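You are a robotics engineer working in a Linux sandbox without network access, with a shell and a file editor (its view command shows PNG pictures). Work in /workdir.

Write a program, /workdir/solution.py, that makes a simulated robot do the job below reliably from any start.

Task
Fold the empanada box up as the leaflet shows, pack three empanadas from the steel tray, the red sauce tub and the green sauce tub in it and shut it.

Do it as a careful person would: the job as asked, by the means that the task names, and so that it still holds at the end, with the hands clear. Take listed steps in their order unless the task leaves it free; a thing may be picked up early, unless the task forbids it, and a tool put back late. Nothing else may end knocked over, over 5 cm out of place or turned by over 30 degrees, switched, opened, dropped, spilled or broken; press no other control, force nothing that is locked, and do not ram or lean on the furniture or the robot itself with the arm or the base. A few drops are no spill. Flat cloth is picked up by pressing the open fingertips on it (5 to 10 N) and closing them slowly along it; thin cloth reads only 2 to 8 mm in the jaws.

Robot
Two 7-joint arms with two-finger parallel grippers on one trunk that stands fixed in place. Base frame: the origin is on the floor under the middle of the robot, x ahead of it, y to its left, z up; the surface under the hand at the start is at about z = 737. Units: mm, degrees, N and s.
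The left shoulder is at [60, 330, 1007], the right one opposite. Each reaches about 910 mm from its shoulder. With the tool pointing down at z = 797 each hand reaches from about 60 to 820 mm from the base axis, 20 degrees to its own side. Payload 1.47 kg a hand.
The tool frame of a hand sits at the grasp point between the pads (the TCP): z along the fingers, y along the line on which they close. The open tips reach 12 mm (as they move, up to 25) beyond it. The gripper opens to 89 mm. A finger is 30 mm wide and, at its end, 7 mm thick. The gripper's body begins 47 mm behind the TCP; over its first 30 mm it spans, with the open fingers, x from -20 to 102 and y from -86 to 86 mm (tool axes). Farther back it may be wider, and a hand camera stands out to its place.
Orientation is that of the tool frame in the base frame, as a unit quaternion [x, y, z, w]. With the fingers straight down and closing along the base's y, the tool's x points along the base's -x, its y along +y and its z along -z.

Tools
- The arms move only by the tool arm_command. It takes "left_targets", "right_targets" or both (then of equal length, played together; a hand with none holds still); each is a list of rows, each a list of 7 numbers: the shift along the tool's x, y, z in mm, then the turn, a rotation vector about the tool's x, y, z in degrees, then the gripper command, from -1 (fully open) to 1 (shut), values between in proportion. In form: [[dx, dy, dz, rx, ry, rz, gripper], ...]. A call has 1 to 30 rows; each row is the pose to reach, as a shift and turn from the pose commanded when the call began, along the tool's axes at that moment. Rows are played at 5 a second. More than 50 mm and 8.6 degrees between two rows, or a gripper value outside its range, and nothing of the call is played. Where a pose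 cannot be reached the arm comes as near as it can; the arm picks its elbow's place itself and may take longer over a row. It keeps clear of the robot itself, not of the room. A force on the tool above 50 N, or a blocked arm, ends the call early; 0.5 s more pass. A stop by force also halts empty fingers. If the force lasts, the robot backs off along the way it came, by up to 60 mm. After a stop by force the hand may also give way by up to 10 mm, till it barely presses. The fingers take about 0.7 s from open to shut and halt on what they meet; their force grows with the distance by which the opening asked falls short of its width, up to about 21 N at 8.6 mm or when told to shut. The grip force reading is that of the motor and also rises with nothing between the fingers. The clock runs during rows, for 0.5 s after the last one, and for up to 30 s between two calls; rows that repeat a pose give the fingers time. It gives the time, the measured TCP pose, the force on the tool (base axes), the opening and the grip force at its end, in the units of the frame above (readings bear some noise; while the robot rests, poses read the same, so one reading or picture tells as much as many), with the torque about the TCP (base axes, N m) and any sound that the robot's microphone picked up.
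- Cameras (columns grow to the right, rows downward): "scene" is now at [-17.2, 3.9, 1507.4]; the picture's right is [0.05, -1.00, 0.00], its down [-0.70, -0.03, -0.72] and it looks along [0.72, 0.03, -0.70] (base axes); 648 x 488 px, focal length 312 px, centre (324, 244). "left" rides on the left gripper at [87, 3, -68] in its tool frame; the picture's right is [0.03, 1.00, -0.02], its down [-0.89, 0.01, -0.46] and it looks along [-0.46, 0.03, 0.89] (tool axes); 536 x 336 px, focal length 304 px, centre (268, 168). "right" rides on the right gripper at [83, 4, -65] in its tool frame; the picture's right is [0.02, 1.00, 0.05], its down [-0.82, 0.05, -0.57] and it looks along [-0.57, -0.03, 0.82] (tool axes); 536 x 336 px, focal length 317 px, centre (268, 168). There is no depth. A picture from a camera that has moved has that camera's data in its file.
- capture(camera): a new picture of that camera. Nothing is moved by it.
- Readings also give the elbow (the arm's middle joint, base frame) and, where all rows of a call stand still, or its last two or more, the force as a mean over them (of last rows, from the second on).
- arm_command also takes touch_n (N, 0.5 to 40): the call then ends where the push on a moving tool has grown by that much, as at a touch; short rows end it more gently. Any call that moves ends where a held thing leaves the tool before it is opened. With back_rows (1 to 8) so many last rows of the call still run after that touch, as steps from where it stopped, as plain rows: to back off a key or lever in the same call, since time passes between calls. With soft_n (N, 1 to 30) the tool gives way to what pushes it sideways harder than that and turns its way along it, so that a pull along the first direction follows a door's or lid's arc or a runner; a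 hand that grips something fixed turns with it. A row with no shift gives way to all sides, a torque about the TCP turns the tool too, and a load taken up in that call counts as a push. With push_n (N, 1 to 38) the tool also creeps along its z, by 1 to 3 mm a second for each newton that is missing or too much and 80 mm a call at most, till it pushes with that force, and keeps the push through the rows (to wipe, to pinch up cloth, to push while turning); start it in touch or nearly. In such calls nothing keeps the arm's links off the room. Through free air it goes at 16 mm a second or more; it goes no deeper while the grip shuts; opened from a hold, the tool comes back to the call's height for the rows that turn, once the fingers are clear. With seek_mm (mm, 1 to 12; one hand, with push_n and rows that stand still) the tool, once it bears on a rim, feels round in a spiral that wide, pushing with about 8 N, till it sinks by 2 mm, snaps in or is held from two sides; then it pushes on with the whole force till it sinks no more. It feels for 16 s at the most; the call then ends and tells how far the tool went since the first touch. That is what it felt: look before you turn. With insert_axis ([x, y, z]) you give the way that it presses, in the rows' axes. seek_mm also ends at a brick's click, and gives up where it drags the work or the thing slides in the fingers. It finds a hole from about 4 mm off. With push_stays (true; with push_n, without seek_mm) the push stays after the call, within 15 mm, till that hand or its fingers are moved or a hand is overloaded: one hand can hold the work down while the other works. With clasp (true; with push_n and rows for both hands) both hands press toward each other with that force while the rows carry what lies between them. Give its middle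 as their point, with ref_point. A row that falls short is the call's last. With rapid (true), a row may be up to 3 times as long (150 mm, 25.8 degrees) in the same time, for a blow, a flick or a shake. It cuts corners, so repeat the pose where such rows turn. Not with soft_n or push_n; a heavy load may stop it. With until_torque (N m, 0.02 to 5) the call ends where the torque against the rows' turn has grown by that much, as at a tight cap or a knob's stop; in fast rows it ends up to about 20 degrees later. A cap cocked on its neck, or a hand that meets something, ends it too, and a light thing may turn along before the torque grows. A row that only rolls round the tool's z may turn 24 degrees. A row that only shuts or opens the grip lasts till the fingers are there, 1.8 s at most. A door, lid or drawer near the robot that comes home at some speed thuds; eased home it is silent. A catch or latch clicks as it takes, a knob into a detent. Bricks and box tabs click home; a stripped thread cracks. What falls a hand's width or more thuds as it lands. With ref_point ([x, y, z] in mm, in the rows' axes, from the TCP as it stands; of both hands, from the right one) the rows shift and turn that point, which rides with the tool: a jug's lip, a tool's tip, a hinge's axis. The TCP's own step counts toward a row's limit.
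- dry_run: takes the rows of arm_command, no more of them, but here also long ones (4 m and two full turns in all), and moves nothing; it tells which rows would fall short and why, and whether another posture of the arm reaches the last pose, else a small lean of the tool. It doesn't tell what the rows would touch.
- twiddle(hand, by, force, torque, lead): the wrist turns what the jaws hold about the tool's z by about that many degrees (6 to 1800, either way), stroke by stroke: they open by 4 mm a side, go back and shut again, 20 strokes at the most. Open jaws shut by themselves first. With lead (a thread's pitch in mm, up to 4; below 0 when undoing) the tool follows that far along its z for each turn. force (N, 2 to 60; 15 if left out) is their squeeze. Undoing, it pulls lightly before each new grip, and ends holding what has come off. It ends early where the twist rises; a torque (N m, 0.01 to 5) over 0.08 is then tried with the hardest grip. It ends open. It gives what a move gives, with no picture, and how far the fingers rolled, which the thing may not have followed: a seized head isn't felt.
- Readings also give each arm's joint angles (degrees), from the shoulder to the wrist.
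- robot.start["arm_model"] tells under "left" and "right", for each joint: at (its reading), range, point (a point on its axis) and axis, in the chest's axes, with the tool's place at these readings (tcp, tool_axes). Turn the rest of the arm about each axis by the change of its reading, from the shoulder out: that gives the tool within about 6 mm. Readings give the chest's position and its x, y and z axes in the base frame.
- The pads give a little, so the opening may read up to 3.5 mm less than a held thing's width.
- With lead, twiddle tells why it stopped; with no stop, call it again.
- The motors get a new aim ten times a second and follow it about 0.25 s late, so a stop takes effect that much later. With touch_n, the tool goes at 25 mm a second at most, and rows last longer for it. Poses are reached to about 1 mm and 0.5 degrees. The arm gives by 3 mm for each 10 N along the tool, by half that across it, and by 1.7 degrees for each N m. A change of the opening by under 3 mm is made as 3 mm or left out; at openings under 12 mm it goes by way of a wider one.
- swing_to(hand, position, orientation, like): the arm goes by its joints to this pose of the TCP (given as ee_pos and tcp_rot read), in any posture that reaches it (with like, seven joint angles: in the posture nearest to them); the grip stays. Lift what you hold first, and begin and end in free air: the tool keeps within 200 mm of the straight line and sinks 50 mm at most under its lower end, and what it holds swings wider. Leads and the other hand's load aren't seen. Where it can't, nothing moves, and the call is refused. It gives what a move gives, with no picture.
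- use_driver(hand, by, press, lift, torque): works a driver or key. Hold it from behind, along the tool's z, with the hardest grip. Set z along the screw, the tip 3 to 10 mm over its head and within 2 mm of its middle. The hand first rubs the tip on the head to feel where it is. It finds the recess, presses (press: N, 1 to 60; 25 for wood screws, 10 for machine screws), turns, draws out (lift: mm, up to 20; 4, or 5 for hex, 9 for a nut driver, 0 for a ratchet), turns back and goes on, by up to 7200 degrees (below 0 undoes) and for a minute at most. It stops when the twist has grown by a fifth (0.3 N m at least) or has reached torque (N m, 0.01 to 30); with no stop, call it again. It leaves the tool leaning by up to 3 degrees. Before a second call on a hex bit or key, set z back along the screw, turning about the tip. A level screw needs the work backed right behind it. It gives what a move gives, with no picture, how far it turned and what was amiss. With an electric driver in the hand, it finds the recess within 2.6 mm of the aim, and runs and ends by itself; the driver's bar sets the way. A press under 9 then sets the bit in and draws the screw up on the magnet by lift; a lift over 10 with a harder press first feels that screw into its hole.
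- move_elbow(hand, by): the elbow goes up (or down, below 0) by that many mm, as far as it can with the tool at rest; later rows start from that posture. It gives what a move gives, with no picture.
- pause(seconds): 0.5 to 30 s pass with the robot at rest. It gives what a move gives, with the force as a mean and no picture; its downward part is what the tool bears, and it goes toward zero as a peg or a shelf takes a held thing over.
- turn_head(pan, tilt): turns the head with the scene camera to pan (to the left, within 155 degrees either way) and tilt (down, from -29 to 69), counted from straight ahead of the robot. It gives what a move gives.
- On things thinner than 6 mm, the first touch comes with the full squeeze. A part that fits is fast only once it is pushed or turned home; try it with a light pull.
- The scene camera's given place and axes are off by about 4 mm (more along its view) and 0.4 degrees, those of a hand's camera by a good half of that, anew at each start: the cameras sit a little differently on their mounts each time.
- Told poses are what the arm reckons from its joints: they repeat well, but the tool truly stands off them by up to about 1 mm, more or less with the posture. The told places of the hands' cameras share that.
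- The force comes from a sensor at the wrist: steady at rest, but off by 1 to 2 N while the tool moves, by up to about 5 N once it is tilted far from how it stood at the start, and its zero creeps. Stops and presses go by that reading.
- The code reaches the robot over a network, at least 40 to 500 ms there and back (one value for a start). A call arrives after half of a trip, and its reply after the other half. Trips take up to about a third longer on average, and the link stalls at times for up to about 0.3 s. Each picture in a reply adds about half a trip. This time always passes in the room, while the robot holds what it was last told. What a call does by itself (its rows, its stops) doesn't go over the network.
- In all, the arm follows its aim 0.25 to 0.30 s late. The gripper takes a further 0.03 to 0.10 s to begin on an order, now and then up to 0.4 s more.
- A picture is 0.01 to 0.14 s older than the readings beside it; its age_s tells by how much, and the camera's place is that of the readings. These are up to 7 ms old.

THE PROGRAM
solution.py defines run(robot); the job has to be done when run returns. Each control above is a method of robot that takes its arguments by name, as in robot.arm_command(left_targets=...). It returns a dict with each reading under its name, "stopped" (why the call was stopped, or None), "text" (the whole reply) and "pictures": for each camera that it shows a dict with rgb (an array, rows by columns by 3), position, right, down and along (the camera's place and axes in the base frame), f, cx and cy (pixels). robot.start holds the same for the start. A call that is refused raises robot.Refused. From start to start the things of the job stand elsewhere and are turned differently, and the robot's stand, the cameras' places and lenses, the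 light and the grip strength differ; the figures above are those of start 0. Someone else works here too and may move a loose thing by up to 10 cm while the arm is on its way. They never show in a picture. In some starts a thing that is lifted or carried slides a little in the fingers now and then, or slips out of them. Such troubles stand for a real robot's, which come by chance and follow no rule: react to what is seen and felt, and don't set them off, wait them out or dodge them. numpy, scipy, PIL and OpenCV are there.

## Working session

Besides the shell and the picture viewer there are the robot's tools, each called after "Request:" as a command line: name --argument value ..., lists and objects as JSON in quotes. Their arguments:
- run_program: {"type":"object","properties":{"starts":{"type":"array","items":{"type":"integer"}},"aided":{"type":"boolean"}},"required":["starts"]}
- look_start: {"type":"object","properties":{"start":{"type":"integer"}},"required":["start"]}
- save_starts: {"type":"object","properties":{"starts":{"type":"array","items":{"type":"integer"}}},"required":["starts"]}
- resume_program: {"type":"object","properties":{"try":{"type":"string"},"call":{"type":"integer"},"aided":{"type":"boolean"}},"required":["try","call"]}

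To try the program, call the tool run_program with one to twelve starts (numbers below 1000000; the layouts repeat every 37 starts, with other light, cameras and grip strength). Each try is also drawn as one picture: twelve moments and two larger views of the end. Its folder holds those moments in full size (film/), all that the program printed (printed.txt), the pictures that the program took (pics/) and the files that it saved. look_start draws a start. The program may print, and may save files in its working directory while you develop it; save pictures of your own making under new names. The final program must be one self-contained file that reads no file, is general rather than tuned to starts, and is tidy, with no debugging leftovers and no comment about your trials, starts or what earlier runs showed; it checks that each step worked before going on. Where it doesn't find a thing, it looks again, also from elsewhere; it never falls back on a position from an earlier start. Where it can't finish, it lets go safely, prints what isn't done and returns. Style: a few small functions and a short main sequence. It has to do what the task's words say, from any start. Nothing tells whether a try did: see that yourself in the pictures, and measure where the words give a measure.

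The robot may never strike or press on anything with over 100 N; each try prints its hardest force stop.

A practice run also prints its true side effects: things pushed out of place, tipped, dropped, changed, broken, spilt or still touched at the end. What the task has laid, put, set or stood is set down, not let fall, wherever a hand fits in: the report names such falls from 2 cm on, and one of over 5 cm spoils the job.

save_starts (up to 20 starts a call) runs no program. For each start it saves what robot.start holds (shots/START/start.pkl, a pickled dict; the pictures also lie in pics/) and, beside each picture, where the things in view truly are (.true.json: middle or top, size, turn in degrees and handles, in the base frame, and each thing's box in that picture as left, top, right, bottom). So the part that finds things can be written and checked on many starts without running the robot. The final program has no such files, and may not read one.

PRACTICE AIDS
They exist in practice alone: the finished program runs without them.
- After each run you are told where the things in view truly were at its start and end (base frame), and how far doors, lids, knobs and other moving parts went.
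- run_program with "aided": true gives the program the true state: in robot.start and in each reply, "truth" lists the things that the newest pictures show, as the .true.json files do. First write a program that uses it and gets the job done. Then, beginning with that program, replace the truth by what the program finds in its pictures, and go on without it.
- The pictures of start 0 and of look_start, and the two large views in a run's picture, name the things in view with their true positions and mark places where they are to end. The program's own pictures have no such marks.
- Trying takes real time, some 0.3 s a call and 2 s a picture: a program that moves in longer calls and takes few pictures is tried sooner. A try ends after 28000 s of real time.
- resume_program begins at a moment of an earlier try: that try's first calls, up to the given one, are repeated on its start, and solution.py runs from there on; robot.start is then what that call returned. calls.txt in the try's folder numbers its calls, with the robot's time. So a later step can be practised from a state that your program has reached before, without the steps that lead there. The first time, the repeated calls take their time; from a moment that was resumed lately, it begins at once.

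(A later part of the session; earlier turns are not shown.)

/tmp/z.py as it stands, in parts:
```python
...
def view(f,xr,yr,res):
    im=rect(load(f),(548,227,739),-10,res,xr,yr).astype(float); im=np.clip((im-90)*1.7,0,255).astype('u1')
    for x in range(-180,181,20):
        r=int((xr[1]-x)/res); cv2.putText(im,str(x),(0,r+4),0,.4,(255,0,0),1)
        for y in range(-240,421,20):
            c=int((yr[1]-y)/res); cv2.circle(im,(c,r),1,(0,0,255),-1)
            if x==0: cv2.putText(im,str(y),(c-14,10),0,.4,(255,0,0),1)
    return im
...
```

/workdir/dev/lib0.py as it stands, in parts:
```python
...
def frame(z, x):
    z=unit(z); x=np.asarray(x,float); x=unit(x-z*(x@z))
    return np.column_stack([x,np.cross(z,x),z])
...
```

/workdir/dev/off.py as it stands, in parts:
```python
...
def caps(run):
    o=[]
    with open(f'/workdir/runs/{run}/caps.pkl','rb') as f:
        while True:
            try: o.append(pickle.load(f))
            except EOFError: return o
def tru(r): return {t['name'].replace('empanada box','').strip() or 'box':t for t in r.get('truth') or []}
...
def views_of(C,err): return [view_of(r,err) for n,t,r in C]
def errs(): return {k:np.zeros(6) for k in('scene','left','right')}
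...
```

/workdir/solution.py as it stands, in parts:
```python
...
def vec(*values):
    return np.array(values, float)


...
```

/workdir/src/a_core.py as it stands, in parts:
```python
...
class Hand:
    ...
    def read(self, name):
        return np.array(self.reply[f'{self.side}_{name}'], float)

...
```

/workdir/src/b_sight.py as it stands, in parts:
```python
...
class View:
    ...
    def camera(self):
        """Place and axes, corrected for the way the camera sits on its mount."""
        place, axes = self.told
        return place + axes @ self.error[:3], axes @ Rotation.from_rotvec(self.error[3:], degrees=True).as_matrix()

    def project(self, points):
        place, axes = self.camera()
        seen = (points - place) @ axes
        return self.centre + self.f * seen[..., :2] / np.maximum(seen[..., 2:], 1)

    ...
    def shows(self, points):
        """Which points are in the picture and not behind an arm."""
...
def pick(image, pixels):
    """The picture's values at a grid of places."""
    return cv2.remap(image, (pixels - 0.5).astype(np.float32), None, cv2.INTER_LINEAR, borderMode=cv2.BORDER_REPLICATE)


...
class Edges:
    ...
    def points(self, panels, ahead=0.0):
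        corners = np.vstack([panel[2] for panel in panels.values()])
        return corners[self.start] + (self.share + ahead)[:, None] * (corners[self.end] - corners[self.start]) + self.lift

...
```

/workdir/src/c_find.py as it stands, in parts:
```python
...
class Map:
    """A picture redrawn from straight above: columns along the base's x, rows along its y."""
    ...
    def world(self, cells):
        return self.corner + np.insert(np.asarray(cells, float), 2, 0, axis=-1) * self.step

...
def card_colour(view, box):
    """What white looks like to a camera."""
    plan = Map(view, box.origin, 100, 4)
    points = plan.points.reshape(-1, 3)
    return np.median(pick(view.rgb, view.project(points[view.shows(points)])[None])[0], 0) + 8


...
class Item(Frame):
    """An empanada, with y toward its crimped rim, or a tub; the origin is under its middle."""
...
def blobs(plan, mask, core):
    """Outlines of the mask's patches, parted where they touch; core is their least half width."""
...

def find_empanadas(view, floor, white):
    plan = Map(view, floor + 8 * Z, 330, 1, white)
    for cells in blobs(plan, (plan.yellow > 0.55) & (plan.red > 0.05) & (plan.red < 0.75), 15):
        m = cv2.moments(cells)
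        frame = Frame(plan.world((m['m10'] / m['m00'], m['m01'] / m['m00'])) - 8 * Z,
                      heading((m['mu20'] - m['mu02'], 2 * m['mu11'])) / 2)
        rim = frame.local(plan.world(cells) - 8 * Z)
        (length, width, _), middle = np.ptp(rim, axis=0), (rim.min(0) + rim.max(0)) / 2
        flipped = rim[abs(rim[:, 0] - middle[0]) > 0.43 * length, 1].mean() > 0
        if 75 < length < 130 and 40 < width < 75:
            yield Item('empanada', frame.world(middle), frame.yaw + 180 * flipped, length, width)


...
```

```bash
cd /workdir && python3 - <<'E' | tr -s ' '
exec(open('dev/off.py').read())
np.set_printoptions(precision=2)
for s in (1,2,4,6,8,10,11):
    C=caps(f'043_start{s}'); b=tru(C[0][2])['box']; V=views_of(C,errs()); o=vec(*b['centre'][:2],b['foot_top_z'][0]); box=Box(o,b['yaw']); w=card_colour(V[4],box); out=[]
    for c,v in list(zip(C[8:],V[8:]))[2:]:
        at=v.camera()[0]*vec(1,1,0)+(o[2]+25)*Z; m=Map(v,at,330,1,w); r=20 if len(out)==0 else 8; k=slice(330-r,330+r)
        out+=[np.percentile(m.yellow[k,k],(5,50)),np.percentile(m.red[k,k],(5,50))]
    ok=m.valid&(m.light>.5)&(np.linalg.norm(m.points-at,axis=2)>170)
    print(s,w,*out,'wood',np.percentile(m.yellow[ok],(60,97)),np.percentile(m.red[ok],(60,97)))
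E
```

```text
1 [263. 262.93 263. ] [0.32 0.41] [0.16 0.22] [0.4 0.42] [1.11 1.13] [0.53 0.56] [-0.23 -0.22] wood [0.04 0.39] [0.1 0.23]
2 [171.04 184. 190.34] [0.4 0.44] [0.15 0.19] [0.25 0.27] [0.84 0.86] [0.42 0.44] [-0.22 -0.2 ] wood [0.19 0.28] [0.07 0.11]
4 [229.72 226.56 250.91] [0.54 0.66] [0.11 0.15] [0.98 1.04] [0.96 0.99] [0.47 0.48] [-0.4 -0.39] wood [0.15 0.56] [0.04 0.14]
6 [194.14 188.28 184.53] [0.48 0.59] [0.22 0.27] [0.57 0.6 ] [0.77 0.8 ] [0.36 0.38] [-0.24 -0.23] wood [0.12 0.2 ] [0.08 0.14]
8 [193.5 200.34 205.5 ] [0.53 0.67] [0.2 0.26] [0.68 0.72] [0.8 0.83] [0.37 0.39] [-0.3 -0.29] wood [0.17 0.7 ] [0.08 0.27]
10 [227.35 240.8 259.06] [0.45 0.54] [0.18 0.22] [0.72 0.75] [0.95 0.97] [0.45 0.47] [-0.35 -0.33] wood [0.12 0.56] [0.05 0.23]
11 [234.14 248.53 236.8 ] [0.62 0.7 ] [0.13 0.17] [0.52 0.56] [1.06 1.1 ] [0.6 0.63] [-0.29 -0.28] wood [0.21 0.68] [0.03 0.17]
```

```bash
cd /workdir && python3 - <<'E'
s=open('src/c_find.py').read()
s=s.replace('''    return np.median(pick(view.rgb, view.project(points[view.shows(points)])[None])[0], 0) + 8
''','''    colours = pick(view.rgb, view.project(points[view.shows(points)])[None])[0]
    return np.median(colours[colours.sum(1) <= np.percentile(colours.sum(1), 15)], 0) + 8
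''').replace('"""What white looks like to a camera."""','"""What white looks like to a camera; taken in the shade, where the picture is not burnt out."""')
s=s.replace('''def find_empanadas(view, floor, white):
    plan = Map(view, floor + 8 * Z, 330, 1, white)
    for cells in blobs(plan, (plan.yellow > 0.55) & (plan.red > 0.05) & (plan.red < 0.75), 15):
''','''def half_moons(plan, mask):
    for cells in blobs(plan, mask, 15):
''').replace('''        if 75 < length < 130 and 40 < width < 75:
            yield Item('empanada', frame.world(middle), frame.yaw + 180 * flipped, length, width)
''','''        if 75 < length < 130 and 40 < width < 75 and m['m00'] > 0.65 * length * width:
            yield Item('empanada', frame.world(middle), frame.yaw + 180 * flipped, length, width)


def find_empanadas(view, floor, white):
    plan = Map(view, floor + 8 * Z, 330, 1, white)
    golden = (plan.yellow + plan.red) * (plan.red > 0) * (plan.red < 0.7)
    return max((list(half_moons(plan, golden > level)) for level in (0.42, 0.55, 0.32, 0.7)), key=len)
''')
open('src/c_find.py','w').write(s)
E
python3 dev/t_find.py | tr -s ' '
```

```text
1 first [-0.3 8.5 -2. ] then [-0.1 -0.1 0. ] [ 0.4 -0. ] q0.94 table 276.0 -9.8 tray [-1.4 -5.7] -2.0 t 0.4 0.3
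 e3 [ 0.1 -2.1] w0.9 l4.1 a1 | e1 [ 0.5 -2.2] w0.9 l3.6 a0 | e2 [ 0.9 -1.3] w1.3 l5.9 a0 | r4 [ 0.8 -1. ] w-0.6 | g3 [ 0.1 -0.8] w-1.4
2 first [-2.6 -1.2 7. ] then [ 0.3 -0.3 0. ] [0.4 0. ] q0.98 table 343.0 10.6 tray [1.5 0. ] 1.0 t 0.4 0.3
 e5 [ 0.2 -1. ] w1.5 l2.9 a0 | e3 [ 0. -2.] w1.5 l3.0 a-0 | e4 [ 0.8 -0.9] w0.8 l2.3 a1 | r3 [-0.6 -0.9] w0.1 | g3 [-0.6 -0.4] w0.4
4 first [ 0.8 4.5 -8. ] then [-0.7 -0.9 -0. ] [0.5 0.9] q0.97 table 290.0 -6.8 tray [ 5.5 -5.5] -4.0 t 0.4 0.3
 e4 [-0.2 -0.8] w0.8 l4.0 a1 | e1 [-0.9 -0.8] w1.5 l3.5 a0 | e2 [ 1. -1.4] w1.3 l3.8 a0 | r5 [0.1 1.4] w-0.6 | g3 [0.3 0.8] w-0.8
5 first [ 2.2 -0.4 4. ] then [-0.8 -0.3 -0. ] [-0.1 -0.4] q0.91 table 292.0 11.8 tray [-1.4 -1.9] 1.0 t 0.4 0.3
 
6 first [-1.1 -3.3 5. ] then [0.1 0.2 0. ] [ 0.3 -0.2] q0.97 table 237.0 1.0 tray [4.7 3. ] 3.0 t 0.4 0.3
 e3 [ 0.2 -0.7] w1.5 l5.2 a1 | e1 [ 0.4 -1.5] w4.1 l5.2 a1 | e2 [ 0.1 -1.2] w1.9 l5.0 a0 | r4 [-0.6 -1. ] w-0.3 | g4 [-0.8 -0.6] w-0.1
8 first [-9.3 -0.1 4. ] then [-0.2 0.9 0. ] [0.7 0.7] q0.98 table 226.0 1.0 tray [3.7 1. ] 1.0 t 0.4 0.3
 e4 [ 2.9 -0. ] w2.6 l5.4 a-0 | e2 [-1.5 -2.7] w3.1 l5.3 a0 | e1 [-1.7 -3.9] w4.9 l4.9 a0 | r4 [ 1.3 -2.3] w0.5 | g4 [ 2.2 -1.7] w0.1
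10 first [-2.5 -3.5 3. ] then [ 0.5 -0.2 0. ] [ 0.3 -0.7] q0.96 table 353.0 -9.4 tray [ 3.6 -0.2] 1.0 t 0.4 0.3
 e5 [ 0.8 -1.4] w1.3 l3.8 a0 | e5 [ 0.3 -1.5] w1.0 l3.2 a1 | e4 [ 2.1 -1.4] w1.2 l5.7 a1 | r5 [1. 0.4] w-1.2 | g3 [0.1 0.1] w-1.2
11 first [ 1.4 -3.4 -1. ] then [-0.4 -0.5 0. ] [1.1 0. ] q0.99 table 278.0 -10.6 tray [-8.3 -6.6] -1.0 t 0.4 0.3
 e2 [-0.8 -0.6] w1.7 l3.6 a-0 | e4 [ 0.2 -0.9] w0.1 l4.0 a1 | e1 [ 0.7 -1.5] w1.1 l3.9 a1 | r5 [0.6 0.1] w-0.3 | g4 [0.4 0.1] w-0.1
```

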